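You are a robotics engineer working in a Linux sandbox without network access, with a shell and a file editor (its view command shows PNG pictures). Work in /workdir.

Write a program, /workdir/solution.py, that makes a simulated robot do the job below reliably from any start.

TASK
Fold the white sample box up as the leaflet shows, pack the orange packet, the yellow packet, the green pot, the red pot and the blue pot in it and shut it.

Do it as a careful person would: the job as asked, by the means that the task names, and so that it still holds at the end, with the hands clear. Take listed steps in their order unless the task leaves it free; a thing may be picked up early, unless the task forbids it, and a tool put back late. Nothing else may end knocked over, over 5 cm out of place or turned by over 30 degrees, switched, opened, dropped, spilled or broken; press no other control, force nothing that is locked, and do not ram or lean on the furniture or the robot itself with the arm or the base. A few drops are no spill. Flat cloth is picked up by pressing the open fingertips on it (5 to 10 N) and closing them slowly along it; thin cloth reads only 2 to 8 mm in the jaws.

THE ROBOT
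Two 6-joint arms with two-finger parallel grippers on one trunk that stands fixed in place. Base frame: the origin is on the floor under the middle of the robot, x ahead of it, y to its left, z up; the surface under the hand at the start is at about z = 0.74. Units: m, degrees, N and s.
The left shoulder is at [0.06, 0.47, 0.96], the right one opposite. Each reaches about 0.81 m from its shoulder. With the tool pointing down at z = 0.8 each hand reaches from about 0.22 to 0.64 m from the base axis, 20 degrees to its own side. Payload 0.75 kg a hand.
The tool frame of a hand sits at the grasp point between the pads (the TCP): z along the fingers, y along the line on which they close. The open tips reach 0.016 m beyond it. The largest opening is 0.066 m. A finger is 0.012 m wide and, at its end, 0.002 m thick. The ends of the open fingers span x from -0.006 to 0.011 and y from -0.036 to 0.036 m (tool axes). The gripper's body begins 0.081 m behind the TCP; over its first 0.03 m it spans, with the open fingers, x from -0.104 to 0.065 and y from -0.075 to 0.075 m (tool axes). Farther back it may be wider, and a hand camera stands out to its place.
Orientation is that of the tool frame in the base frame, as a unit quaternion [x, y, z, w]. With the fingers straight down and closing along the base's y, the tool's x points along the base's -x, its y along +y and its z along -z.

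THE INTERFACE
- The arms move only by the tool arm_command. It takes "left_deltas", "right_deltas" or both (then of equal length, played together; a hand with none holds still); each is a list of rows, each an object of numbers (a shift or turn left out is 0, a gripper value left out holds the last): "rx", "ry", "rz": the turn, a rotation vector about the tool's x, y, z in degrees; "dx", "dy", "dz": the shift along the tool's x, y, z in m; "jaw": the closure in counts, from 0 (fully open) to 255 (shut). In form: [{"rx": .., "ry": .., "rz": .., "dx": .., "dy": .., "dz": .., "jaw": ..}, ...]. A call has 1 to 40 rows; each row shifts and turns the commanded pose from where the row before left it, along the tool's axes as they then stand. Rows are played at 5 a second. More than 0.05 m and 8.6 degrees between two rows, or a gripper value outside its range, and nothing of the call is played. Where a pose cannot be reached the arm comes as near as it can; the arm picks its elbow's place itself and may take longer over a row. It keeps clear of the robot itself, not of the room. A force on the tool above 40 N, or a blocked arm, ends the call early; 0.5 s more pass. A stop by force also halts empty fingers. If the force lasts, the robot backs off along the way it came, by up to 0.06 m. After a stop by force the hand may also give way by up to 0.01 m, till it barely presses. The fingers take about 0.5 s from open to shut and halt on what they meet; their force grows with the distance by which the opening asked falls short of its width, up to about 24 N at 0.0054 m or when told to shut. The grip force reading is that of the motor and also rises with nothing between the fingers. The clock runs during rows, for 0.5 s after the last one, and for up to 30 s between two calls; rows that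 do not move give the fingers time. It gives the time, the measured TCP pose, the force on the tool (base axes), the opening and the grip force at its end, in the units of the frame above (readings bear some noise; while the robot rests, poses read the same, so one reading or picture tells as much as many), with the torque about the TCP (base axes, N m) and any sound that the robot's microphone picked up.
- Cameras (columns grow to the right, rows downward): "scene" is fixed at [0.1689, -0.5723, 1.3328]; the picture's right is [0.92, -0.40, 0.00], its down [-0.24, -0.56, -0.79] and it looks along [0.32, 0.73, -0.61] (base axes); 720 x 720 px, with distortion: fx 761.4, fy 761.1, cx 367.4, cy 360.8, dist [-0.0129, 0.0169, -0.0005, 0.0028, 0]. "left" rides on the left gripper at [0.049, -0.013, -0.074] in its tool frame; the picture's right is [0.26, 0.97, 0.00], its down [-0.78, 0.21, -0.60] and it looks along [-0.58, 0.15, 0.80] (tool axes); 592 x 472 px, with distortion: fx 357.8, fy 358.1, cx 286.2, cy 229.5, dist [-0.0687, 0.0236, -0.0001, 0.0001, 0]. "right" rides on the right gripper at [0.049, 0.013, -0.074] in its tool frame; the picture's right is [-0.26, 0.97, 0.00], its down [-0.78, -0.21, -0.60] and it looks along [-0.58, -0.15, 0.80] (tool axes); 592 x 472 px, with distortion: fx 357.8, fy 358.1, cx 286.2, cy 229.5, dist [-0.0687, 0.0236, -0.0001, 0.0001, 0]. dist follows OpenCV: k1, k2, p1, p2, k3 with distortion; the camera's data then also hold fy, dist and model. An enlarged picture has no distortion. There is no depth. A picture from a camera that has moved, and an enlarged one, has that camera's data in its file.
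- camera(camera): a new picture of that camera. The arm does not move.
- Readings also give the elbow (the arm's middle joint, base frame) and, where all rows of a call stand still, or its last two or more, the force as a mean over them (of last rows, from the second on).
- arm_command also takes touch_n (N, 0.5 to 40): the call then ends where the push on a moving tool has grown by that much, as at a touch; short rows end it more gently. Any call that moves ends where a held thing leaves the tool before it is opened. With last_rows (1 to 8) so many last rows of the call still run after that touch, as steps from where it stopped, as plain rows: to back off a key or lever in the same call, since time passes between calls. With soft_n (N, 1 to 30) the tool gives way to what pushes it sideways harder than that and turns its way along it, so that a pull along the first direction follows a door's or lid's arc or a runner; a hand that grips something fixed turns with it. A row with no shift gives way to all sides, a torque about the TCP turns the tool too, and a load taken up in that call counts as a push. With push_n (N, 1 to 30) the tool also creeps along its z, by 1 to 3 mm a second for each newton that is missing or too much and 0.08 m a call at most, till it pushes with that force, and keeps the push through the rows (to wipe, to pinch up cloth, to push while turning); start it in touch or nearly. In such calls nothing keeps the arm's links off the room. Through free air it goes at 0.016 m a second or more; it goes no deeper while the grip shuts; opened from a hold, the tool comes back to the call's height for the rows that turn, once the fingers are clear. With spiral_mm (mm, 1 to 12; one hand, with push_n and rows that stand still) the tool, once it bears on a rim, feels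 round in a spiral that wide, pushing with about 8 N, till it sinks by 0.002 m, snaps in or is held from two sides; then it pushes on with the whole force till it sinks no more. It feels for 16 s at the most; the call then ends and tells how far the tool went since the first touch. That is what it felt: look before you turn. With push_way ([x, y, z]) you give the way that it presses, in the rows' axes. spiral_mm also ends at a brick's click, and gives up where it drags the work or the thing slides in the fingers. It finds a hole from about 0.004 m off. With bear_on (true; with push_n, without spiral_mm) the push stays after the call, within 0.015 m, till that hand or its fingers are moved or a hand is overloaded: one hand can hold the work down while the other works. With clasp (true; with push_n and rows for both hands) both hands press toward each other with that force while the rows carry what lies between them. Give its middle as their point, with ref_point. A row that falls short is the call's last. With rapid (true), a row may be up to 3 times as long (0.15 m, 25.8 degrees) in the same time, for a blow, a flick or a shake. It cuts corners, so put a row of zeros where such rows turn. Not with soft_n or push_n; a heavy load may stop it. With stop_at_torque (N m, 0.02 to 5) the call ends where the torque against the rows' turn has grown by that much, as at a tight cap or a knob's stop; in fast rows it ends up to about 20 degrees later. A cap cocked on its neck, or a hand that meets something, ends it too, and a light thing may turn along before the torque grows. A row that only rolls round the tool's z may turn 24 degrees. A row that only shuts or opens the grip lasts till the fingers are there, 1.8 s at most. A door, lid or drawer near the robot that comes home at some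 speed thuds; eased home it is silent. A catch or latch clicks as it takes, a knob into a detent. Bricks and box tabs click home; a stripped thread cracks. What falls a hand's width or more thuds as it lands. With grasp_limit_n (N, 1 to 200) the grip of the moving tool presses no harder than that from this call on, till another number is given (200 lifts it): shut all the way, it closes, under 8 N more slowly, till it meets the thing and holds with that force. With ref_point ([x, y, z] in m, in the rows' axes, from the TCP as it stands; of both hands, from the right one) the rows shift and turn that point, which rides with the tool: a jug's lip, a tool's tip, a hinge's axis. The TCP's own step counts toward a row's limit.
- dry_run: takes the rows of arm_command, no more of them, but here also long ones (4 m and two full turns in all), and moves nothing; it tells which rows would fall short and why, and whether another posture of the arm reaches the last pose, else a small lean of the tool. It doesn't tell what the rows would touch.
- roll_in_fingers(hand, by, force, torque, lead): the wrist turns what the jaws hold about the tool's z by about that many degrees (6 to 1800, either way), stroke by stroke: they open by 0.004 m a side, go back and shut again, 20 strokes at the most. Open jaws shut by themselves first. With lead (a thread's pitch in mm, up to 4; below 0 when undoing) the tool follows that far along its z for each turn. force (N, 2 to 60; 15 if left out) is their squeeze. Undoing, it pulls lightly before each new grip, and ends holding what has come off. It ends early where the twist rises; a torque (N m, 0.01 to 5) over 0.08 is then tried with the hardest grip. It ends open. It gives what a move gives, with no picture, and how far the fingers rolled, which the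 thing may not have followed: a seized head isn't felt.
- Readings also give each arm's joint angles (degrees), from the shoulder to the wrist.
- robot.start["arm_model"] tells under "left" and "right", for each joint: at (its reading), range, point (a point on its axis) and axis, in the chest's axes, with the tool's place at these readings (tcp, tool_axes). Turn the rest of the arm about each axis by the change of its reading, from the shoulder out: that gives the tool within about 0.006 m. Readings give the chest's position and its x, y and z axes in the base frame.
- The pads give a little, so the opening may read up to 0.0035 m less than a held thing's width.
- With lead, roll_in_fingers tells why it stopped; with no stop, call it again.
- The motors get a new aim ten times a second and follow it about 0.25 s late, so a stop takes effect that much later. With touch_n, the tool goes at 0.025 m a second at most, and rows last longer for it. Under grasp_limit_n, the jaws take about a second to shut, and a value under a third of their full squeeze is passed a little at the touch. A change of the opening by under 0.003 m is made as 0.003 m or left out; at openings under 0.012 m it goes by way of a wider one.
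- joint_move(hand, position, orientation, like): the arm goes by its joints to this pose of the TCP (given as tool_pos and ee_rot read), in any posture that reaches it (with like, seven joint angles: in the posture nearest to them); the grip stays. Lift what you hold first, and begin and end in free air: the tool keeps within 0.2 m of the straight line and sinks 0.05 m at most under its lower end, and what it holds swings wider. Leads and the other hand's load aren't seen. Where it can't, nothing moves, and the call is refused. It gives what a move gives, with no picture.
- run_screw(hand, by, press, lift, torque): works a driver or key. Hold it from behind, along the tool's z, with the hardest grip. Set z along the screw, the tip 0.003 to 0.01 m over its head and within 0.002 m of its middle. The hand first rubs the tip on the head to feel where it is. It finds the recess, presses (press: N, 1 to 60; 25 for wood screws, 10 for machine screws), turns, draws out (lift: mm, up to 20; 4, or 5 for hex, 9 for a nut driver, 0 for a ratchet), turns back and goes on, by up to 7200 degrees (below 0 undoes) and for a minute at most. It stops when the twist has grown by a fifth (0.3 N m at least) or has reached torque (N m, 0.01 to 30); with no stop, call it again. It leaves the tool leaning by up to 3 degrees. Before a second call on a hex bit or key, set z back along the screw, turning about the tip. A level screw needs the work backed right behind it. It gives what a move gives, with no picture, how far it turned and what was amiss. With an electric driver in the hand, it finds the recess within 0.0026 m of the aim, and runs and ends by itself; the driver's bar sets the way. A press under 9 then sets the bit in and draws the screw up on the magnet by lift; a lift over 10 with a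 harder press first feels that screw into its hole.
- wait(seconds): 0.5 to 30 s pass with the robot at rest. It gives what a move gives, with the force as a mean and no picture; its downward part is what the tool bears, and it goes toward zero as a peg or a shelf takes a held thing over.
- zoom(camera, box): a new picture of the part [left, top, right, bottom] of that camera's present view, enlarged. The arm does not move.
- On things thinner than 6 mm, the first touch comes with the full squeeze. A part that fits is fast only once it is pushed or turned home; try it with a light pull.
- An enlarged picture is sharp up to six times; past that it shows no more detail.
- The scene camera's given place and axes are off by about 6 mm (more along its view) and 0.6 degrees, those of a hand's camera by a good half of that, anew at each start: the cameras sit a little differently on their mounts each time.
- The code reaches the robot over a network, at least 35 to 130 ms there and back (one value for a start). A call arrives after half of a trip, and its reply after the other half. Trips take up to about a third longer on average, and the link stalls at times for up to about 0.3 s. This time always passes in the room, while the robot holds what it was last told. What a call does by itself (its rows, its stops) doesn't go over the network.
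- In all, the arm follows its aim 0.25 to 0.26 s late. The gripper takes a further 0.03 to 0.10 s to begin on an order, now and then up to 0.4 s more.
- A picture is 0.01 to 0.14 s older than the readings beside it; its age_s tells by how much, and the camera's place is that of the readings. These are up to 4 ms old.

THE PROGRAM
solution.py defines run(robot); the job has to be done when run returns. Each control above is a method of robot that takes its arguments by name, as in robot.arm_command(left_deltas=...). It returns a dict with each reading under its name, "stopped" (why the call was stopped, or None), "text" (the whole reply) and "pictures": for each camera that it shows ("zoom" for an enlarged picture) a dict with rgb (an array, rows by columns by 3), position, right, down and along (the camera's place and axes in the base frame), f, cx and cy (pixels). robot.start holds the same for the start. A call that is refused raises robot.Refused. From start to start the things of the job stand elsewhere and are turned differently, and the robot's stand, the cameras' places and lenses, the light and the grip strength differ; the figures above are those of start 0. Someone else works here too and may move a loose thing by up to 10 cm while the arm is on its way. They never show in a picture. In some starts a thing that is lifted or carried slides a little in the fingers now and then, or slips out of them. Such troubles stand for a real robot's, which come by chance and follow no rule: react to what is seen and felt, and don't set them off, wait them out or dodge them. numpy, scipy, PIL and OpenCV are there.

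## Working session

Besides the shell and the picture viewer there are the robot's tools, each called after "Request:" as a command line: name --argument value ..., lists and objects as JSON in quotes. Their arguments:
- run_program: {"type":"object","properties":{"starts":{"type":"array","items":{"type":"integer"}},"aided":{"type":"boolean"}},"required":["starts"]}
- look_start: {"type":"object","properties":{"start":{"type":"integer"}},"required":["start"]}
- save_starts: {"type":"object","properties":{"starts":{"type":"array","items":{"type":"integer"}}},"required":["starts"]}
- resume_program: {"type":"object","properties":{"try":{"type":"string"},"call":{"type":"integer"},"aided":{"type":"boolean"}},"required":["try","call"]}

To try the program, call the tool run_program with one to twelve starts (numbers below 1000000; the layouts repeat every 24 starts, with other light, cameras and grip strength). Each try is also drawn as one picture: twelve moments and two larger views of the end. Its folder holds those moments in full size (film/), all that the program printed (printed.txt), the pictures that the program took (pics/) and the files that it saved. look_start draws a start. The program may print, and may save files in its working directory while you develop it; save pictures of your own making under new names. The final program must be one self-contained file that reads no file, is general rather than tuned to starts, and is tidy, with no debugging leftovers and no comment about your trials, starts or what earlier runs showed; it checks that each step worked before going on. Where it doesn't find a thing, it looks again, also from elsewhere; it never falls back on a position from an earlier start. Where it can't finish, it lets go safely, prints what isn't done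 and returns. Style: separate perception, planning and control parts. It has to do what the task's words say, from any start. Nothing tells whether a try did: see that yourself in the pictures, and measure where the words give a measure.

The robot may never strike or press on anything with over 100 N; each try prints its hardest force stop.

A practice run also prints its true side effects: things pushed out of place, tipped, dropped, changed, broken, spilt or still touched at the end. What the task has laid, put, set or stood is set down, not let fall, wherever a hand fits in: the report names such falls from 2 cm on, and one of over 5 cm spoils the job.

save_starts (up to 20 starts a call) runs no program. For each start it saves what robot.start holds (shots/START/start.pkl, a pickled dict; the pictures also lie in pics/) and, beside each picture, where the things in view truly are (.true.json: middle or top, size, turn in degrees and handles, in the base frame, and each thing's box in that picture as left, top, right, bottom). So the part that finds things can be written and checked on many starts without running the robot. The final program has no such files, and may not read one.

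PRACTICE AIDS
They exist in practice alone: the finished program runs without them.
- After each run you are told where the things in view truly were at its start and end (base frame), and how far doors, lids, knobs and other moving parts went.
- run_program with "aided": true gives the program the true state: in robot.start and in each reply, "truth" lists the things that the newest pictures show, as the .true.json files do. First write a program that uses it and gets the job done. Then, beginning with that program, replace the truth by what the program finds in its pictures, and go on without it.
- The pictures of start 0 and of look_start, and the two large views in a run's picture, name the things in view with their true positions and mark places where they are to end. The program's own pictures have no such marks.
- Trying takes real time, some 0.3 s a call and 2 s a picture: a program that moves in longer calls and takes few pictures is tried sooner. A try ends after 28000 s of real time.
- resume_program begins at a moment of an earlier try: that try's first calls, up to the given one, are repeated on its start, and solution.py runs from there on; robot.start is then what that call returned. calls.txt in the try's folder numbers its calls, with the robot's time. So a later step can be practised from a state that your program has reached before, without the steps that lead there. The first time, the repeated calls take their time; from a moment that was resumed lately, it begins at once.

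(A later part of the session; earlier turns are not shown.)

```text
truly, parts that move: white sample box left front ear turns from 90 (shut) to 0 (open) degrees: -0 at the start, -10.8 to 126.2 on the way, 89.6 at the end; white sample box inner wall turns from 90 (shut) to 0 (open) degrees: 0 at the start, -1.2 to 109.3 on the way, 84.2 at the end; white sample box wall top turns from 90 (shut) to 0 (open) degrees: -0 at the start, -0 to 100.3 on the way, 94.9 at the end; white sample box front wall turns from 90 (shut) to 0 (open) degrees: -0 at the start, -0.1 to 90.5 on the way, 89.4 at the end; white sample box right lid wing turns from 90 (shut) to 0 (open) degrees: 0 at the start, 0 to 156.5 on the way, 93.2 at the end; white sample box lid turns from 90 (shut) to 0 (open) degrees: 0 at the start, -0.5 to 94.9 on the way, 94.9 at the end; white sample box lid flap turns from 90 (shut) to 0 (open) degrees: 0 at the start, 0 to 119.6 on the way, 84.7 at the end; white sample box right back ear turns from 90 (shut) to 0 (open) degrees: 0 at the start, -25.7 to 148.1 on the way, 89.4 at the end
Done: find the blank.
Done: fold up the far side.
Done: make room.
Done: fold up the near side.
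Done: fold in the back ears.
Done: fold in the front ears.
Done: fold and lock the front wall.
Done: fold up the wings and the flap.
Done: draw the box near.
Done: pack the packets and the pots.
Done: shut the lid.
The box is folded, packed and shut.

start 104: the program ran to its end; ended at 1862 s after 879 calls; force stops 0; side effects: none; picture: runs/097_start104/film.png
truly, at the start (base frame, m): white sample box middle [0.357, 0.143, 0.741], turned -177.0 degrees; orange packet middle [0.496, -0.206, 0.75], turned -1.0 degrees; white sample box inside top [0.357, 0.141, 0.743], turned -177.0 degrees; yellow packet middle [0.554, -0.109, 0.75], turned -95.0 degrees; green pot middle [0.546, 0.239, 0.75], turned -71.0 degrees; red pot middle [0.55, 0.158, 0.75], turned -102.0 degrees; blue pot middle [0.553, 0.045, 0.75], turned -86.0 degrees; white sample box lid middle [0.369, -0.063, 0.741], turned to 0.0 degrees (shut 90.0, open 0.0); white sample box right lid wing middle [0.253, -0.072, 0.741], turned to 0.0 degrees (shut 90.0, open 0.0); white sample box lid flap middle [0.374, -0.159, 0.741], turned to 0.0 degrees (shut 90.0, open 0.0); white sample box back wall middle [0.363, 0.037, 0.741], turned to -0.0 degrees (shut 90.0, open 0.0); white sample box left lid wing middle [0.484, -0.06, 0.741], turned to 0.0 degrees (shut 90.0, open 0.0); white sample box wall top middle [0.35, 0.276, 0.741], turned to -0.0 degrees (shut 90.0, open 0.0); white sample box inner wall middle [0.348, 0.303, 0.741], turned to -0.0 degrees (shut 90.0, open 0.0); white sample box left front ear middle [0.476, 0.257, 0.741], turned to -0.0 degrees (shut 90.0, open 0.0); white sample box front wall middle [0.351, 0.249, 0.741], turned to -0.0 degrees (shut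 90.0, open 0.0)
truly, at the end (base frame, m): white sample box inside top [0.352, 0.086, 0.743], turned -180.0 degrees; upright grey clip middle [0.375, -0.396, 0.753], turned -90.0 degrees; upright grey clip middle [0.375, -0.36, 0.753], turned -90.0 degrees; upright grey clip middle [0.375, -0.432, 0.753], turned -90.0 degrees; upright grey clip middle [0.375, -0.468, 0.753], turned -90.0 degrees; white sample box wall top middle [0.351, 0.166, 0.789], turned to 93.4 degrees (shut 90.0, open 0.0); small red t-shirt middle [0.426, 0.555, 0.742], its own corners (two of the hem, then the upper outer ends) [[0.194, 0.389, 0.742], [0.194, 0.722, 0.742], [0.541, 0.808, 0.743], [0.541, 0.303, 0.743]], the middle of its top edge [0.629, 0.555, 0.742], 100% lying open; white sample box front wall middle [0.351, 0.169, 0.766], turned to 89.4 degrees (shut 90.0, open 0.0); long sample strip middle [0.575, -0.36, 0.768], turned -90.0 degrees; short sample strip middle [0.562, -0.396, 0.762], turned -90.0 degrees; medium sample strip middle [0.567, -0.432, 0.765], turned -90.0 degrees; white sample box inner wall middle [0.351, 0.162, 0.766], turned to 85.7 degrees (shut 90.0, open 0.0); white sample box lid flap middle [0.351, 0.158, 0.766], turned to 85.6 degrees (shut 90.0, open 0.0); long sample strip middle [0.575, -0.468, 0.768], turned -90.0 degrees; white sample box lid middle [0.352, 0.08, 0.787], turned to 94.1 degrees (shut 90.0, open 0.0); white sample box right side middle [0.25, 0.087, 0.766], turned to 89.6 degrees (shut 90.0, open 0.0)
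truly, parts that move: white sample box lid turns from 90 (shut) to 0 (open) degrees: 0 at the start, -0.3 to 94.9 on the way, 94.1 at the end; white sample box right lid wing turns from 90 (shut) to 0 (open) degrees: 0 at the start, 0 to 151.3 on the way, 89.6 at the end; white sample box lid flap turns from 90 (shut) to 0 (open) degrees: 0 at the start, 0 to 120.1 on the way, 85.6 at the end; white sample box back wall turns from 90 (shut) to 0 (open) degrees: -0 at the start, -1.6 to 90.6 on the way, 87.5 at the end; white sample box left lid wing turns from 90 (shut) to 0 (open) degrees: 0 at the start, 0 to 155.4 on the way, 91.2 at the end; white sample box wall top turns from 90 (shut) to 0 (open) degrees: -0 at the start, -0 to 102 on the way, 93.4 at the end; white sample box inner wall turns from 90 (shut) to 0 (open) degrees: -0 at the start, -1.1 to 109.5 on the way, 85.7 at the end; white sample box left front ear turns from 90 (shut) to 0 (open) degrees: -0 at the start, -22.2 to 124.8 on the way, 89.6 at the end
Done: find the blank.
Done: fold up the far side.
Done: make room.
Done: fold up the near side.
Done: fold in the back ears.
Done: fold in the front ears.
Done: fold and lock the front wall.
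Done: fold up the wings and the flap.
Done: draw the box near.
Done: pack the packets and the pots.
Done: shut the lid.
The box is folded, packed and shut.

start 105: the program ran to its end; ended at 2257 s after 1118 calls; force stops 0; side effects: none; picture: runs/097_start105/film.png
truly, at the start (base frame, m): white sample box middle [0.338, 0.098, 0.741], turned -172.0 degrees; orange packet middle [0.532, 0.027, 0.75], turned -92.0 degrees; white sample box inside top [0.338, 0.096, 0.743], turned -172.0 degrees; yellow packet middle [0.55, -0.078, 0.75], turned -79.0 degrees; green pot middle [0.51, 0.299, 0.75], turned -76.0 degrees; red pot middle [0.546, 0.198, 0.75], turned -94.0 degrees; blue pot middle [0.537, 0.122, 0.75], turned -85.0 degrees; white sample box inner wall middle [0.316, 0.256, 0.741], turned to 0.0 degrees (shut 90.0, open 0.0); white sample box wall top middle [0.32, 0.23, 0.741], turned to -0.0 degrees (shut 90.0, open 0.0); white sample box front wall middle [0.324, 0.203, 0.741], turned to -0.0 degrees (shut 90.0, open 0.0); white sample box left front ear middle [0.448, 0.221, 0.741], turned to -0.0 degrees (shut 90.0, open 0.0); white sample box right back ear middle [0.227, -0.023, 0.741], turned to 0.0 degrees (shut 90.0, open 0.0); white sample box back wall middle [0.352, -0.007, 0.741], turned to -0.0 degrees (shut 90.0, open 0.0); white sample box right lid wing middle [0.251, -0.125, 0.741], turned to 0.0 degrees (shut 90.0, open 0.0); white sample box lid middle [0.365, -0.107, 0.741], turned to 0.0 degrees (shut 90.0, open 0.0); white sample box right side middle [0.213, 0.081, 0.741], turned to 0.0 degrees (shut 90.0, open 0.0)
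truly, at the end (base frame, m): white sample box inside top [0.356, 0.086, 0.743], turned 180.0 degrees; upright grey clip middle [0.375, -0.382, 0.753], turned -90.0 degrees; upright grey clip middle [0.375, -0.346, 0.753], turned -90.0 degrees; upright grey clip middle [0.375, -0.418, 0.753], turned -90.0 degrees; upright grey clip middle [0.375, -0.31, 0.753], turned -90.0 degrees; white sample box wall top middle [0.356, 0.167, 0.789], turned to 91.4 degrees (shut 90.0, open 0.0); white sample box front wall middle [0.356, 0.17, 0.766], turned to 89.4 degrees (shut 90.0, open 0.0); medium sample strip middle [0.567, -0.382, 0.765], turned -90.0 degrees; long sample strip middle [0.575, -0.418, 0.768], turned -90.0 degrees; short sample strip middle [0.562, -0.346, 0.762], turned -90.0 degrees; white sample box inner wall middle [0.356, 0.163, 0.766], turned to 87.7 degrees (shut 90.0, open 0.0); white sample box lid flap middle [0.356, 0.158, 0.766], turned to 85.9 degrees (shut 90.0, open 0.0); long sample strip middle [0.575, -0.31, 0.768], turned -90.0 degrees; small red t-shirt middle [0.426, 0.605, 0.742], its own corners (two of the hem, then the upper outer ends) [[0.195, 0.438, 0.742], [0.195, 0.771, 0.742], [0.541, 0.857, 0.743], [0.541, 0.353, 0.743]], the middle of its top edge [0.629, 0.605, 0.742], 100% lying open; white sample box lid middle [0.356, 0.081, 0.788], turned to 93.8 degrees (shut 90.0, open 0.0); leaflet middle [0.694, -0.43, 0.873], turned -90.0 degrees
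truly, parts that move: white sample box inner wall turns from 90 (shut) to 0 (open) degrees: 0 at the start, -0.9 to 109.2 on the way, 87.7 at the end; white sample box wall top turns from 90 (shut) to 0 (open) degrees: -0 at the start, -0 to 100.7 on the way, 91.4 at the end; white sample box front wall turns from 90 (shut) to 0 (open) degrees: -0 at the start, -0.1 to 90.5 on the way, 89.4 at the end; white sample box left front ear turns from 90 (shut) to 0 (open) degrees: -0 at the start, -7.5 to 121.4 on the way, 89.6 at the end; white sample box right back ear turns from 90 (shut) to 0 (open) degrees: 0 at the start, -20.1 to 146.8 on the way, 89.4 at the end; white sample box back wall turns from 90 (shut) to 0 (open) degrees: -0 at the start, -1.1 to 90.5 on the way, 87.4 at the end; white sample box right lid wing turns from 90 (shut) to 0 (open) degrees: 0 at the start, 0 to 158.2 on the way, 92.5 at the end; white sample box lid turns from 90 (shut) to 0 (open) degrees: 0 at the start, -0.2 to 93.8 on the way, 93.8 at the end
Done: find the blank.
Done: fold up the far side.
Done: make room.
Done: fold up the near side.
Done: fold in the back ears.
Done: fold in the front ears.
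Done: fold and lock the front wall.
Done: fold up the wings and the flap.
Done: draw the box near.
Done: pack the packets and the pots.
Done: shut the lid.
The box is folded, packed and shut.

start 106: the program ran to its end; ended at 1888 s after 875 calls; force stops 1, the hardest at 40 N; side effects: none; picture: runs/097_start106/film.png
truly, at the start (base frame, m): white sample box middle [0.394, 0.107, 0.741], turned 160.0 degrees; orange packet middle [0.543, -0.191, 0.75], turned 83.0 degrees; white sample box inside top [0.393, 0.105, 0.743], turned 160.0 degrees; yellow packet middle [0.581, -0.095, 0.75], turned -11.0 degrees; green pot middle [0.6, 0.24, 0.75], turned -82.0 degrees; red pot middle [0.6, 0.158, 0.75], turned -102.0 degrees; blue pot middle [0.586, 0.058, 0.75], turned -102.0 degrees; white sample box lid middle [0.324, -0.087, 0.741], turned to 0.0 degrees (shut 90.0, open 0.0); white sample box lid flap middle [0.291, -0.177, 0.741], turned to 0.0 degrees (shut 90.0, open 0.0); white sample box left lid wing middle [0.431, -0.129, 0.741], turned to 0.0 degrees (shut 90.0, open 0.0); white sample box back wall middle [0.358, 0.008, 0.741], turned to -0.0 degrees (shut 90.0, open 0.0); white sample box right side middle [0.276, 0.15, 0.741], turned to 0.0 degrees (shut 90.0, open 0.0); white sample box right lid wing middle [0.214, -0.051, 0.741], turned to 0.0 degrees (shut 90.0, open 0.0); white sample box right front ear middle [0.312, 0.251, 0.741], turned to -0.0 degrees (shut 90.0, open 0.0); white sample box left back ear middle [0.476, -0.035, 0.741], turned to 0.0 degrees (shut 90.0, open 0.0); white sample box front wall middle [0.43, 0.207, 0.741], turned to -0.0 degrees (shut 90.0, open 0.0)
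truly, at the end (base frame, m): white sample box middle [0.349, 0.086, 0.741], turned -179.0 degrees; white sample box inside top [0.349, 0.084, 0.743], turned -179.0 degrees; upright grey clip middle [0.425, -0.396, 0.753], turned -90.0 degrees; upright grey clip middle [0.425, -0.36, 0.753], turned -90.0 degrees; upright grey clip middle [0.425, -0.432, 0.753], turned -90.0 degrees; upright grey clip middle [0.425, -0.468, 0.753], turned -90.0 degrees; white sample box wall top middle [0.347, 0.164, 0.79], turned to 90.5 degrees (shut 90.0, open 0.0); white sample box front wall middle [0.347, 0.168, 0.766], turned to 89.4 degrees (shut 90.0, open 0.0); small red t-shirt middle [0.476, 0.555, 0.742], its own corners (two of the hem, then the upper outer ends) [[0.244, 0.389, 0.742], [0.244, 0.722, 0.742], [0.591, 0.808, 0.743], [0.591, 0.303, 0.743]], the middle of its top edge [0.679, 0.555, 0.742], 100% lying open; white sample box inner wall middle [0.348, 0.161, 0.766], turned to 88.7 degrees (shut 90.0, open 0.0); white sample box lid flap middle [0.348, 0.156, 0.769], turned to 86.8 degrees (shut 90.0, open 0.0); long sample strip middle [0.625, -0.36, 0.768], turned -90.0 degrees; short sample strip middle [0.612, -0.396, 0.762], turned -90.0 degrees; medium sample strip middle [0.617, -0.432, 0.765], turned -90.0 degrees; long sample strip middle [0.625, -0.468, 0.768], turned -90.0 degrees; white sample box lid middle [0.349, 0.079, 0.789], turned to 92.8 degrees (shut 90.0, open 0.0)
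truly, parts that move: white sample box lid turns from 90 (shut) to 0 (open) degrees: 0 at the start, -0.3 to 92.8 on the way, 92.8 at the end; white sample box lid flap turns from 90 (shut) to 0 (open) degrees: 0 at the start, 0 to 122 on the way, 86.8 at the end; white sample box left lid wing turns from 90 (shut) to 0 (open) degrees: 0 at the start, 0 to 156.1 on the way, 92.1 at the end; white sample box back wall turns from 90 (shut) to 0 (open) degrees: -0 at the start, -1.1 to 90.6 on the way, 87.4 at the end; white sample box right side turns from 90 (shut) to 0 (open) degrees: 0 at the start, 0 to 137.8 on the way, 89.6 at the end; white sample box right lid wing turns from 90 (shut) to 0 (open) degrees: 0 at the start, 0 to 157.7 on the way, 93.9 at the end; white sample box right front ear turns from 90 (shut) to 0 (open) degrees: -0 at the start, -6.8 to 124.1 on the way, 89.6 at the end; white sample box left back ear turns from 90 (shut) to 0 (open) degrees: 0 at the start, -20 to 150 on the way, 89.4 at the end
Done: find the blank.
Done: fold up the far side.
Done: make room.
Done: fold up the near side.
Done: fold in the back ears.
Done: fold in the front ears.
Setback: stopped in row 4 (right hand): the force on the tool passed its limit at 40 N (the readings are from after the stop); the commanded pose is now the measured one.
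Done: fold and lock the front wall.
Done: fold up the wings and the flap.
Done: draw the box near.
Done: pack the packets and the pots.
Done: shut the lid.
The box is folded, packed and shut.

start 117: the program ran to its end; ended at 1806 s after 895 calls; force stops 0; side effects: none; picture: runs/097_start117/film.png
truly, at the start (base frame, m): white sample box middle [0.311, -0.069, 0.741], turned 144.0 degrees; orange packet middle [0.505, -0.167, 0.75], turned 13.0 degrees; white sample box inside top [0.31, -0.07, 0.743], turned 144.0 degrees; yellow packet middle [0.526, -0.285, 0.75], turned 125.0 degrees; green pot middle [0.504, 0.138, 0.75], turned -106.0 degrees; red pot middle [0.541, 0.044, 0.75], turned -96.0 degrees; blue pot middle [0.553, -0.097, 0.75], turned -89.0 degrees; white sample box left back ear middle [0.35, -0.228, 0.741], turned to 0.0 degrees (shut 90.0, open 0.0); white sample box left side middle [0.412, -0.143, 0.741], turned to 0.0 degrees (shut 90.0, open 0.0); white sample box left lid wing middle [0.28, -0.306, 0.741], turned to 0.0 degrees (shut 90.0, open 0.0); white sample box back wall middle [0.249, -0.154, 0.741], turned to -0.0 degrees (shut 90.0, open 0.0); white sample box lid middle [0.189, -0.235, 0.741], turned to -0.0 degrees (shut 90.0, open 0.0); white sample box right front ear middle [0.273, 0.092, 0.741], turned to -0.0 degrees (shut 90.0, open 0.0); white sample box left front ear middle [0.476, -0.056, 0.741], turned to -0.0 degrees (shut 90.0, open 0.0); white sample box right side middle [0.21, 0.006, 0.741], turned to 0.0 degrees (shut 90.0, open 0.0); white sample box front wall middle [0.374, 0.017, 0.741], turned to -0.0 degrees (shut 90.0, open 0.0)
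truly, at the end (base frame, m): white sample box inside top [0.357, 0.016, 0.743], turned 180.0 degrees; upright grey clip middle [0.375, -0.46, 0.753], turned -90.0 degrees; small red t-shirt middle [0.426, 0.455, 0.742], its own corners (two of the hem, then the upper outer ends) [[0.195, 0.288, 0.742], [0.195, 0.621, 0.742], [0.541, 0.707, 0.743], [0.541, 0.203, 0.743]], the middle of its top edge [0.629, 0.455, 0.742], 100% lying open; upright grey clip middle [0.375, -0.496, 0.753], turned -90.0 degrees; upright grey clip middle [0.375, -0.532, 0.753], turned -90.0 degrees; upright grey clip middle [0.375, -0.568, 0.753], turned -90.0 degrees; long sample strip middle [0.575, -0.46, 0.768], turned -90.0 degrees; short sample strip middle [0.562, -0.496, 0.762], turned -90.0 degrees; medium sample strip middle [0.567, -0.532, 0.765], turned -90.0 degrees; white sample box wall top middle [0.357, 0.096, 0.789], turned to 93.1 degrees (shut 90.0, open 0.0); long sample strip middle [0.575, -0.568, 0.768], turned -90.0 degrees; white sample box front wall middle [0.357, 0.099, 0.766], turned to 89.4 degrees (shut 90.0, open 0.0); white sample box inner wall middle [0.357, 0.092, 0.766], turned to 86.1 degrees (shut 90.0, open 0.0); white sample box lid flap middle [0.357, 0.088, 0.763], turned to 85.8 degrees (shut 90.0, open 0.0); white sample box back wall middle [0.357, -0.065, 0.766], turned to 88.4 degrees (shut 90.0, open 0.0)
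truly, parts that move: white sample box left back ear turns from 90 (shut) to 0 (open) degrees: 0 at the start, -5.4 to 150.4 on the way, 89.5 at the end; white sample box left side turns from 90 (shut) to 0 (open) degrees: 0 at the start, 0 to 137.1 on the way, 89.5 at the end; white sample box left lid wing turns from 90 (shut) to 0 (open) degrees: 0 at the start, 0 to 159.5 on the way, 95 at the end; white sample box back wall turns from 90 (shut) to 0 (open) degrees: -0 at the start, -1.2 to 90.6 on the way, 88.4 at the end; white sample box lid turns from 90 (shut) to 0 (open) degrees: -0 at the start, -0.2 to 94 on the way, 94 at the end; white sample box right front ear turns from 90 (shut) to 0 (open) degrees: -0 at the start, -2.2 to 123.9 on the way, 89.6 at the end; white sample box left front ear turns from 90 (shut) to 0 (open) degrees: -0 at the start, -5.4 to 123.1 on the way, 89.6 at the end; white sample box right side turns from 90 (shut) to 0 (open) degrees: 0 at the start, 0 to 135.5 on the way, 89.6 at the end
Done: find the blank.
Done: fold up the far side.
Done: make room.
Done: fold up the near side.
Done: fold in the back ears.
Done: fold in the front ears.
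Done: fold and lock the front wall.
Done: fold up the wings and the flap.
Done: draw the box near.
Done: pack the packets and the pots.
Done: shut the lid.
The box is folded, packed and shut.
```

View /workdir/runs/097_start105/film.png

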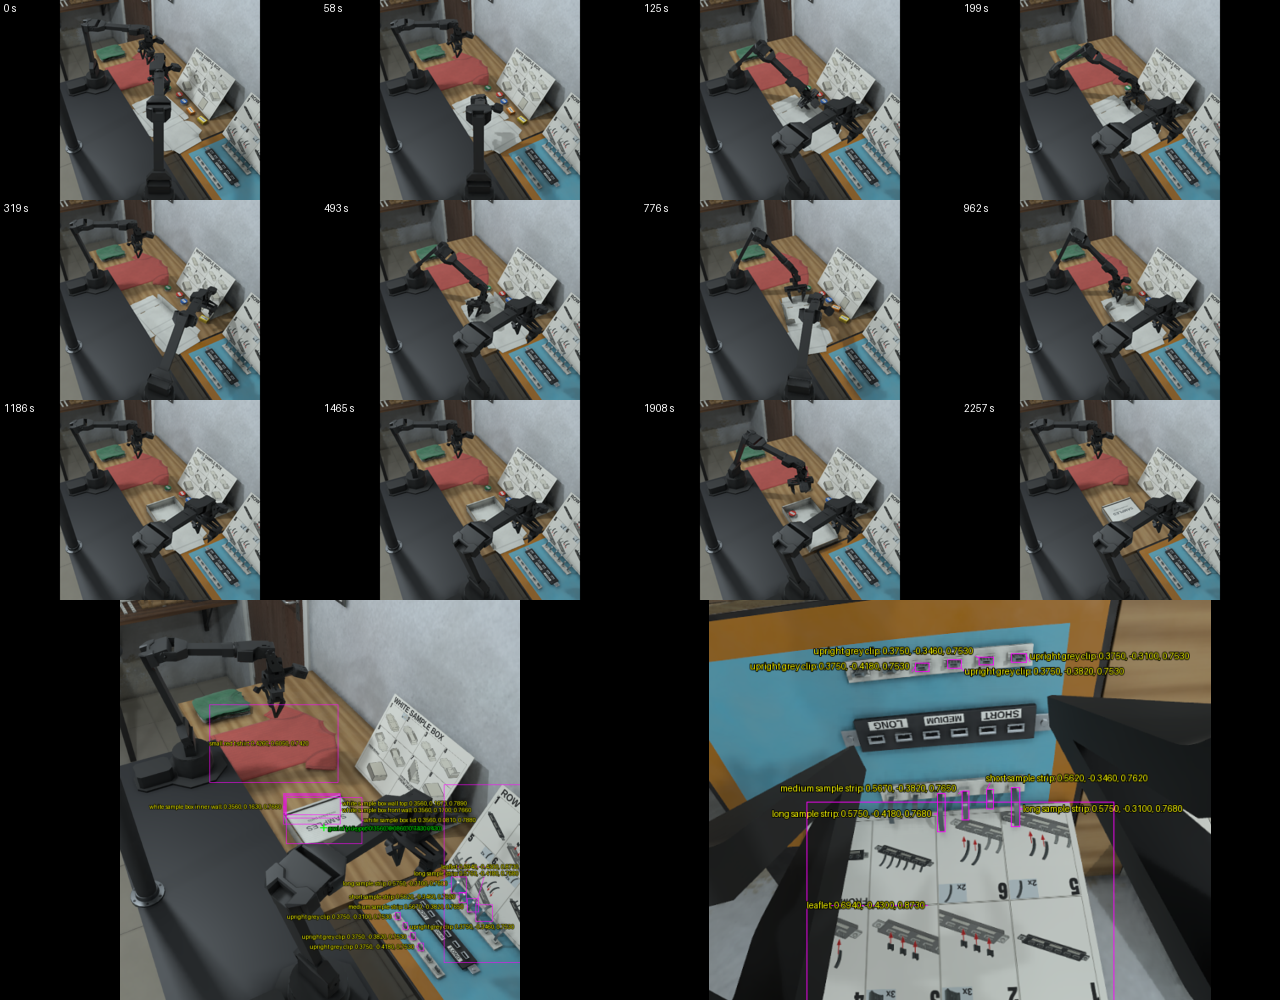

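```bash
cd /workdir/runs/097_start105; ls; ls film; ls pics | wc -l; ls pics | tail -24 | tr '\n' ' '; tail -50 calls.txt | grep -v arm_command
```

```text
calls.txt
film
film.png
pics
printed.txt
solution.py
00_0s.png
01_58s.png
02_125s.png
03_199s.png
04_319s.png
05_493s.png
06_776s.png
07_962s.png
08_1186s.png
09_1465s.png
10_1908s.png
11_2257s.png
250
905_right.json 905_right.png 923_right.json 923_right.png 939_right.json 939_right.png 955_right.json 955_right.png 971_right.json 971_right.png 973_right.json 973_right.png 976_left.json 976_left.png 989_left.json 989_left.png 991_left.json 991_left.png 993_left.json 993_left.png 995_left.json 995_left.png 998_right.json 998_right.png 1072 2112.7 s joint_move
1074 2115.1 s joint_move
1077 2120.6 s camera
1089 2175.8 s wait
1105 2199.6 s joint_move
1107 2222.3 s wait
1109 2225.3 s joint_move
1111 2244.3 s wait
1113 2246.8 s camera
1115 2249.8 s camera
1117 2253.0 s camera
```

```bash
cd /workdir; cat > dev/ends.py <<'E'
import sys,glob,os,cv2,numpy as np,re
tiles=[]
for d in sorted(glob.glob('/workdir/runs/%s_start*'%sys.argv[1]),key=lambda d:int(d.split('start')[-1])):
    pics=sorted((int(os.path.basename(f).split('_')[0]),f) for f in glob.glob(d+'/pics/*.png') if 'scene' not in f)
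    k=len(pics)-1
    while 'left' in pics[k][1]: k-=1
    while 'right' in pics[k][1]: k-=1
    pair=np.hstack([cv2.resize(cv2.imread(pics[i][1]),(296,236),interpolation=cv2.INTER_AREA) for i in (k,-1)])
    cv2.putText(pair,d.split('start')[-1],(4,22),0,0.8,(0,255,255),2); tiles.append(pair)
while len(tiles)%3: tiles.append(tiles[0]*0)
cv2.imwrite('/workdir/ends_%s.jpg'%sys.argv[1],np.vstack([np.hstack(tiles[i:i+3]) for i in range(0,len(tiles),3)]),[1,90])
E
python3 dev/ends.py 097
```

```text
(no output)
```

View /workdir/ends_097.jpg

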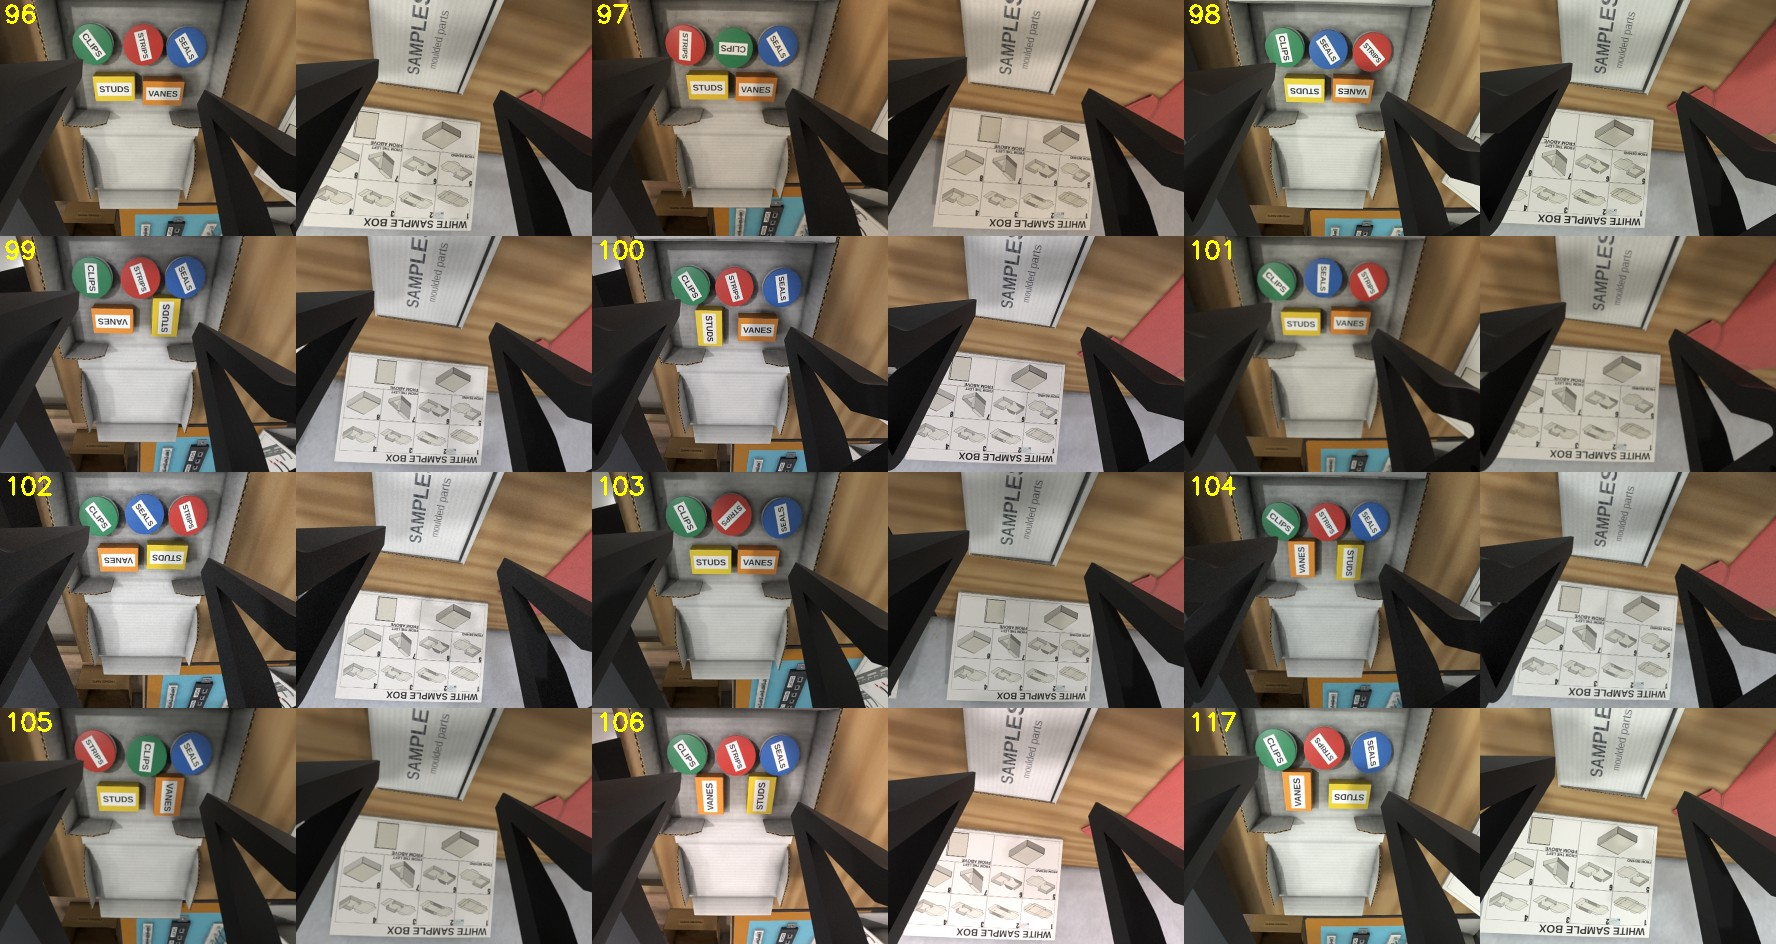

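```bash
cd /workdir/runs; for s in 101 106; do grep -n -v -E "s (arm_command|camera|joint_move|wait)$" 097_start$s/calls.txt | head -5; done; grep -h -B6 "SETBACK.*right hand" 08[5-9]*/out.txt 09*/out.txt | cut -c1-190 | tail -40; echo; grep -h "pin      r" 09[1-4]*/out.txt | awk 'NR%2==0' | grep -E "\[ *-?[0-9.]+ +-4[0-9]" | cut -c1-90 | head -24
```

```text
--
  . 65       r tip [  0.8 -29.3  73.6] miss [-1. -1.  0.] F [-1. -0.  3.] w49.9 g0 LID=75 FL=14 WT=91 FW=89 IW=88 BW=85 EFF=90 EFB=89 WF=90 @350,35,1,0
  . push     l tip [12.2 86.6 68.6] miss [-12. -14.   5.] F [-0. 16. -3.] w39.5 g0 LID=73 FL=33 WT=91 FW=89 IW=88 BW=85 EFF=90 WF=90 EFB=89 @361,27,1,-1
  . push     r tip [ 12.  -38.1  75.2] miss [-12.   8.  -1.] F [ -5. -16.  16.] w50.1 g0 LID=73 FL=33 WT=91 FW=89 IW=88 BW=85 EFF=90 WF=90 EFB=89 @361,27,1,-1
  . 73       l tip [12.1 86.5 59. ] miss [-12. -13.   4.] F [ 4. 15. -4.] w39.4 g0 LID=67 WT=91 FL=53 FW=89 IW=88 BW=91 EFF=90 WF=90 WN=92 @361,28,1,-1
  . 73       r tip [ 12.7 -33.8  76.8] miss [-12.   6. -11.] F [-10. -25.  26.] w50.7 g3 LID=67 WT=91 FL=53 FW=89 IW=88 BW=91 EFF=90 WF=90 WN=92 @361,28,1,-1
   TEXT 1082 ['stopped in row 4 (right hand): the force on the tool passed its limit at 40 N (the readings are from after the stop); the commanded pose is now the measured one']
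SETBACK 1082 stopped in row 4 (right hand): the force on the tool passed its limit at 40 N (the readings are from after the stop); the commanded pose is now the measured one
--
  . 65       r tip [ -1.5 -33.8  69.7] miss [1. 4. 4.] F [-1.  1.  4.] w50.1 g0 LID=72 FL=65 WT=90 BW=90 FW=89 IW=89 ENB=91 EFB=90 WN=94 @345,12,1,1
  . push     l tip [ 3.4 72.1 80.4] miss [-3. -0. -0.] F [-0.  5.  1.] w39.8 g0 FL=81 LID=78 WT=90 BW=87 IW=89 FW=89 ENB=91 EFB=90 WN=94 @346,11,1,1
  . push     r tip [ -0.4 -36.7  67.2] miss [0. 7. 6.] F [-1. -2.  6.] w49.7 g0 FL=81 LID=78 WT=90 BW=87 IW=89 FW=89 ENB=91 EFB=90 WN=94 @346,11,1,1
  . 73       l tip [ 5.2 71.6 78.4] miss [ -5.   1. -15.] F [-5. 15. 22.] w40.2 g1 FL=79 LID=80 WT=90 IW=89 FW=89 BW=86 ENB=89 EFB=89 WN=94 @348,11,1,1
  . 73       r tip [  3.8 -34.9  67.1] miss [-4.  7. -2.] F [ -8. -19.  18.] w49.3 g0 FL=79 LID=80 WT=90 IW=89 FW=89 BW=86 ENB=89 EFB=89 WN=94 @348,11,1,1
   TEXT 999 ['stopped in row 4 (right hand): the force on the tool passed its limit at 40 N (the readings are from after the stop); the commanded pose is now the measured one']
SETBACK 999 stopped in row 4 (right hand): the force on the tool passed its limit at 40 N (the readings are from after the stop); the commanded pose is now the measured one
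--
  . roll46 o38.9 r tip [ -9.  -58.7   5.3] miss [-5.  2. -1.] F [ 2. -3. 25.] w47.7 g4 SF=67 @331,105,1,-28
LOOK 011 r m120 172 0.98  [339. 106. -27.] err [1.  0.4 0.2] ?SF=21(36)
LOOK 012 r m120 328 0.98  [339. 106. -27.] err [0.9 0.2 0.2] *SF=36(36)
far side right along -57 lean 12
  . way o23.5 r tip [-22.9 -57.9   5.3] miss [ 1.  1. -1.] F [ 2. -3. 28.] w25.8 g0 SF=119 @331,106,1,-28
   TEXT 135 ['stopped in row 4 (right hand): the force on the tool passed its limit at 40 N (the readings are from after the stop); the commanded pose is now the measured one']
SETBACK 135 stopped in row 4 (right hand): the force on the tool passed its limit at 40 N (the readings are from after the stop); the commanded pose is now the measured one
--
  . pinch o0.9 r tip [-18.2   1.9   2.4] miss [-0. -2.  1.] F [-1. -1. 36.] w54.5 g7 WN=18 ENB=89 SN=89 EFB=90 ENF=90 @383,15,2,1
  . roll46 o32.3 r tip [-17.8   0.9   4.4] miss [ 1. -1.  1.] F [ 4.  6. 25.] w38.9 g7 WN=88 ENB=89 EFB=90 SN=89 SF=89 @383,15,2,1
LOOK 038 r m449 334 0.92  [382.  13.   0.] err [-0.2  1.1 -0. ] ?WN=49(49)
LOOK 039 r m449 590 0.91  [382.  13.   0.] err [-0.1  1.   0. ] *WN=49(49)
near wing right along 0 lean 0
   TEXT 463 ['stopped in row 15 (right hand): the force on the tool passed its limit at 40 N (the readings are from after the stop); the commanded pose is now the measured one']
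SETBACK 463 stopped in row 15 (right hand): the force on the tool passed its limit at 40 N (the readings are from after the stop); the commanded pose is now the measured one
--
near wing right along 0 lean 0
  . pinch o1.5 r tip [-18.9   0.4   2.8] miss [-0. -1.  0.] F [ 1. -1. 26.] w57.2 g7 WN=14 ENB=90 SN=89 EFB=88 @382,11,2,0
  . roll46 o34.8 r tip [-18.9   0.6   4.2] miss [ 2. -1.  1.] F [ 3.  3. 22.] w42.9 g6 WN=84 ENB=90 EFB=88 SN=89 @382,11,2,0
LOOK 055 r m621 359 0.82  [381.  11.   0.] err [ 0.2  0.1 -0. ] *WN=47(47)
near wing right along 0 lean 0
   TEXT 633 ['stopped in row 18 (right hand): the force on the tool passed its limit at 40 N (the readings are from after the stop); the commanded pose is now the measured one']
SETBACK 633 stopped in row 18 (right hand): the force on the tool passed its limit at 40 N (the readings are from after the stop); the commanded pose is now the measured one

  . pin      r tip [  0.2 -44.5   3.7] miss [-0. -0.  0.] F [ 2.  5. 21.] w0.0 g18 EFB=90 
  . pin      r tip [  0.7 -44.6   3.3] miss [-1. -0.  1.] F [ 2.  4. 22.] w0.0 g25 EFB=88 
  . pin      r tip [  1.9 -43.7   3.5] miss [-2. -1.  1.] F [ 2.  6. 21.] w0.0 g17 EFB=89 
  . pin      r tip [  0.2 -45.9   2.2] miss [-0.  1.  2.] F [ 8. 10. 22.] w0.0 g26 EFB=87 
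  . pin      r tip [  1.5 -45.1   3.4] miss [-1.  0.  1.] F [ 6.  6. 20.] w0.0 g24 EFB=90 
  . pin      r tip [  0.  -46.3   3.7] miss [-0.  1.  0.] F [ 3.  4. 22.] w0.0 g25 EFB=88 
  . pin      r tip [ -0.5 -44.9   3.2] miss [ 1. -0.  1.] F [ 2.  5. 25.] w0.0 g20 EFB=88 
  . pin      r tip [  1.  -45.6   3.4] miss [-1.  1.  1.] F [ 3.  4. 21.] w0.0 g23 EFB=90 
  . pin      r tip [  0.7 -44.8   3. ] miss [-1. -0.  1.] F [ 3.  6. 27.] w0.0 g21 EFB=89 
  . pin      r tip [  0.7 -46.2   3.5] miss [-1.  1.  0.] F [ 5.  8. 23.] w0.0 g19 EFB=88 
  . pin      r tip [  1.1 -45.1   4.5] miss [-1.  0. -1.] F [ 4.  6. 22.] w0.0 g23 EFB=88 
  . pin      r tip [  0.3 -44.8   3.7] miss [-0. -0.  0.] F [ 7.  9. 22.] w0.0 g26 EFB=87 
  . pin      r tip [  1.1 -44.6   4.9] miss [-1. -0. -1.] F [ 5.  6. 24.] w0.0 g24 EFB=90 
```

Request:
run_program --starts '[107,108,109,110,111,112,113,114,115,116,118,119]' --aided false

```text
start 107: the program ran to its end; ended at 1925 s after 902 calls; force stops 1, the hardest at 40 N; side effects: none; picture: runs/098_start107/film.png
truly, at the start (base frame, m): white sample box middle [0.409, 0.186, 0.741], turned 147.0 degrees; orange packet middle [0.573, 0.002, 0.75], turned -102.0 degrees; white sample box inside top [0.408, 0.184, 0.743], turned 147.0 degrees; yellow packet middle [0.614, -0.086, 0.75], turned 14.0 degrees; green pot middle [0.633, 0.3, 0.75], turned -56.0 degrees; red pot middle [0.65, 0.208, 0.75], turned -102.0 degrees; blue pot middle [0.621, 0.125, 0.75], turned 23.0 degrees; white sample box left lid wing middle [0.393, -0.053, 0.741], turned to 0.0 degrees (shut 90.0, open 0.0); white sample box lid middle [0.297, 0.012, 0.741], turned to -0.0 degrees (shut 90.0, open 0.0); white sample box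 lid flap middle [0.245, -0.068, 0.741], turned to 0.0 degrees (shut 90.0, open 0.0); white sample box left back ear middle [0.458, 0.029, 0.741], turned to 0.0 degrees (shut 90.0, open 0.0); white sample box right front ear middle [0.362, 0.344, 0.741], turned to -0.0 degrees (shut 90.0, open 0.0); white sample box front wall middle [0.466, 0.275, 0.741], turned to -0.0 degrees (shut 90.0, open 0.0); white sample box wall top middle [0.481, 0.298, 0.741], turned to -0.0 degrees (shut 90.0, open 0.0); white sample box right side middle [0.303, 0.254, 0.741], turned to 0.0 degrees (shut 90.0, open 0.0); white sample box back wall middle [0.352, 0.097, 0.741], turned to -0.0 degrees (shut 90.0, open 0.0)
truly, at the end (base frame, m): white sample box inside top [0.351, 0.093, 0.743], turned -179.0 degrees; upright grey clip middle [0.475, -0.382, 0.753], turned -90.0 degrees; upright grey clip middle [0.475, -0.346, 0.753], turned -90.0 degrees; upright grey clip middle [0.475, -0.418, 0.753], turned -90.0 degrees; upright grey clip middle [0.475, -0.31, 0.753], turned -90.0 degrees; white sample box wall top middle [0.35, 0.174, 0.789], turned to 93.5 degrees (shut 90.0, open 0.0); white sample box front wall middle [0.35, 0.177, 0.766], turned to 89.4 degrees (shut 90.0, open 0.0); white sample box inner wall middle [0.35, 0.17, 0.766], turned to 85.7 degrees (shut 90.0, open 0.0); white sample box lid flap middle [0.35, 0.165, 0.768], turned to 86.2 degrees (shut 90.0, open 0.0); white sample box lid middle [0.351, 0.088, 0.788], turned to 93.4 degrees (shut 90.0, open 0.0); small red t-shirt middle [0.526, 0.605, 0.742], its own corners (two of the hem, then the upper outer ends) [[0.294, 0.439, 0.742], [0.294, 0.772, 0.742], [0.641, 0.858, 0.743], [0.641, 0.353,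 0.743]], the middle of its top edge [0.729, 0.605, 0.742], 100% lying open; white sample box right lid wing middle [0.254, 0.09, 0.77], turned to 88.6 degrees (shut 90.0, open 0.0); white sample box right side middle [0.25, 0.094, 0.766], turned to 89.8 degrees (shut 90.0, open 0.0); white sample box left lid wing middle [0.449, 0.092, 0.77], turned to 89.2 degrees (shut 90.0, open 0.0); white sample box left side middle [0.453, 0.096, 0.766], turned to 89.8 degrees (shut 90.0, open 0.0); medium sample strip middle [0.667, -0.382, 0.765], turned -90.0 degrees
truly, parts that move: white sample box left lid wing turns from 90 (shut) to 0 (open) degrees: 0 at the start, 0 to 151.8 on the way, 89.2 at the end; white sample box lid turns from 90 (shut) to 0 (open) degrees: -0 at the start, -0.3 to 94.5 on the way, 93.4 at the end; white sample box lid flap turns from 90 (shut) to 0 (open) degrees: 0 at the start, 0 to 116.4 on the way, 86.2 at the end; white sample box left back ear turns from 90 (shut) to 0 (open) degrees: 0 at the start, -22 to 146.3 on the way, 89.4 at the end; white sample box right front ear turns from 90 (shut) to 0 (open) degrees: -0 at the start, -1.4 to 122.1 on the way, 89.6 at the end; white sample box front wall turns from 90 (shut) to 0 (open) degrees: -0 at the start, -0.1 to 90 on the way, 89.4 at the end; white sample box wall top turns from 90 (shut) to 0 (open) degrees: -0 at the start, -0 to 101.4 on the way, 93.5 at the end; white sample box right side turns from 90 (shut) to 0 (open) degrees: 0 at the start, 0 to 134.2 on the way, 89.8 at the end
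Done: find the blank.
Done: fold up the far side.
Done: make room.
Done: fold up the near side.
Done: fold in the back ears.
Done: fold in the front ears.
Setback: stopped in row 2 (right hand): the force on the tool passed its limit at 40 N (the readings are from after the stop); the commanded pose is now the measured one.
Done: fold and lock the front wall.
Done: fold up the wings and the flap.
Done: draw the box near.
Done: pack the packets and the pots.
Done: shut the lid.
The box is folded, packed and shut.

start 108: the program ran to its end; ended at 1960 s after 943 calls; force stops 1, the hardest at 44 N; side effects: none; picture: runs/098_start108/film.png
truly, at the start (base frame, m): white sample box middle [0.334, 0.108, 0.741], turned 154.0 degrees; orange packet middle [0.483, -0.12, 0.75], turned -59.0 degrees; white sample box inside top [0.333, 0.106, 0.743], turned 154.0 degrees; yellow packet middle [0.469, -0.234, 0.75], turned 146.0 degrees; green pot middle [0.55, 0.19, 0.75], turned -82.0 degrees; red pot middle [0.55, 0.108, 0.75], turned -102.0 degrees; blue pot middle [0.529, 0.018, 0.75], turned -96.0 degrees; white sample box front wall middle [0.381, 0.202, 0.741], turned to -0.0 degrees (shut 90.0, open 0.0); white sample box wall top middle [0.393, 0.227, 0.741], turned to -0.0 degrees (shut 90.0, open 0.0); white sample box left lid wing middle [0.345, -0.131, 0.741], turned to 0.0 degrees (shut 90.0, open 0.0); white sample box inner wall middle [0.405, 0.251, 0.741], turned to -0.0 degrees (shut 90.0, open 0.0); white sample box right front ear middle [0.269, 0.259, 0.741], turned to -0.0 degrees (shut 90.0, open 0.0); white sample box left front ear middle [0.494, 0.148, 0.741], turned to -0.0 degrees (shut 90.0, open 0.0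); white sample box left back ear middle [0.4, -0.042, 0.741], turned to 0.0 degrees (shut 90.0, open 0.0); white sample box right side middle [0.222, 0.163, 0.741], turned to 0.0 degrees (shut 90.0, open 0.0); white sample box left side middle [0.447, 0.052, 0.741], turned to 0.0 degrees (shut 90.0, open 0.0)
truly, at the end (base frame, m): white sample box inside top [0.341, 0.087, 0.743], turned -179.0 degrees; upright grey clip middle [0.375, -0.41, 0.753], turned -90.0 degrees; upright grey clip middle [0.375, -0.446, 0.753], turned -90.0 degrees; upright grey clip middle [0.375, -0.482, 0.753], turned -90.0 degrees; upright grey clip middle [0.375, -0.518, 0.753], turned -90.0 degrees; small red t-shirt middle [0.426, 0.505, 0.742], its own corners (two of the hem, then the upper outer ends) [[0.194, 0.339, 0.742], [0.194, 0.672, 0.742], [0.541, 0.758, 0.742], [0.541, 0.253, 0.742]], the middle of its top edge [0.629, 0.505, 0.742], 100% lying open; white sample box wall top middle [0.34, 0.167, 0.789], turned to 92.8 degrees (shut 90.0, open 0.0); white sample box front wall middle [0.34, 0.17, 0.766], turned to 89.4 degrees (shut 90.0, open 0.0); white sample box inner wall middle [0.34, 0.163, 0.766], turned to 86.3 degrees (shut 90.0, open 0.0); white sample box lid flap middle [0.34, 0.158, 0.766], turned to 85.9 degrees (shut 90.0, open 0.0); long sample strip middle [0.575, -0.41, 0.768], turned -90.0 degrees; short sample strip middle [0.562, -0.446, 0.762], turned -90.0 degrees; medium sample strip middle [0.567, -0.482, 0.765], turned -90.0 degrees; long sample strip middle [0.575, -0.518, 0.768], turned -90.0 degrees; white sample box lid middle [0.341, 0.081, 0.788], turned to 93.8 degrees (shut 90.0, open 0.0); white sample box right side middle [0.239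, 0.087, 0.766], turned to 89.6 degrees (shut 90.0, open 0.0)
truly, parts that move: white sample box front wall turns from 90 (shut) to 0 (open) degrees: -0 at the start, -1.7 to 90.5 on the way, 89.4 at the end; white sample box wall top turns from 90 (shut) to 0 (open) degrees: -0 at the start, -0 to 101.3 on the way, 92.8 at the end; white sample box left lid wing turns from 90 (shut) to 0 (open) degrees: 0 at the start, 0 to 156.5 on the way, 92.8 at the end; white sample box inner wall turns from 90 (shut) to 0 (open) degrees: -0 at the start, -1.3 to 108.2 on the way, 86.3 at the end; white sample box right front ear turns from 90 (shut) to 0 (open) degrees: -0 at the start, -8 to 122.3 on the way, 89.6 at the end; white sample box left front ear turns from 90 (shut) to 0 (open) degrees: -0 at the start, -11.9 to 124.4 on the way, 89.6 at the end; white sample box left back ear turns from 90 (shut) to 0 (open) degrees: 0 at the start, -11.8 to 149.8 on the way, 89.4 at the end; white sample box right side turns from 90 (shut) to 0 (open) degrees: 0 at the start, 0 to 138.1 on the way, 89.6 at the end
Done: find the blank.
Setback: stopped in row 21 (right hand): the force on the tool passed its limit at 44 N (the readings are from after the stop); the commanded pose is now the measured one.
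Done: fold up the far side.
Done: make room.
Done: fold up the near side.
Done: fold in the back ears.
Done: fold in the front ears.
Done: fold and lock the front wall.
Done: fold up the wings and the flap.
Done: draw the box near.
Done: pack the packets and the pots.
Done: shut the lid.
The box is folded, packed and shut.

start 109: the program ran to its end; ended at 1766 s after 855 calls; force stops 0; side effects: none; picture: runs/098_start109/film.png
truly, at the start (base frame, m): white sample box middle [0.35, 0.094, 0.741], turned 178.0 degrees; orange packet middle [0.552, -0.111, 0.75], turned -87.0 degrees; white sample box inside top [0.349, 0.093, 0.743], turned 178.0 degrees; yellow packet middle [0.477, -0.236, 0.75], turned 17.0 degrees; green pot middle [0.547, 0.159, 0.75], turned -86.0 degrees; red pot middle [0.547, 0.072, 0.75], turned -103.0 degrees; blue pot middle [0.539, -0.037, 0.75], turned 98.0 degrees; white sample box lid middle [0.342, -0.112, 0.741], turned to 0.0 degrees (shut 90.0, open 0.0); white sample box left lid wing middle [0.457, -0.119, 0.741], turned to 0.0 degrees (shut 90.0, open 0.0); white sample box lid flap middle [0.338, -0.208, 0.741], turned to 0.0 degrees (shut 90.0, open 0.0); white sample box back wall middle [0.346, -0.011, 0.741], turned to -0.0 degrees (shut 90.0, open 0.0); white sample box left back ear middle [0.471, -0.015, 0.741], turned to 0.0 degrees (shut 90.0, open 0.0); white sample box right lid wing middle [0.226, -0.11, 0.741], turned to 0.0 degrees (shut 90.0, open 0.0); white sample box right back ear middle [0.22, -0.006, 0.741], turned to 0.0 degrees (shut 90.0, open 0.0); white sample box front wall middle [0.354, 0.2, 0.741], turned to -0.0 degrees (shut 90.0, open 0.0); white sample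 box wall top middle [0.355, 0.228, 0.741], turned to -0.0 degrees (shut 90.0, open 0.0)
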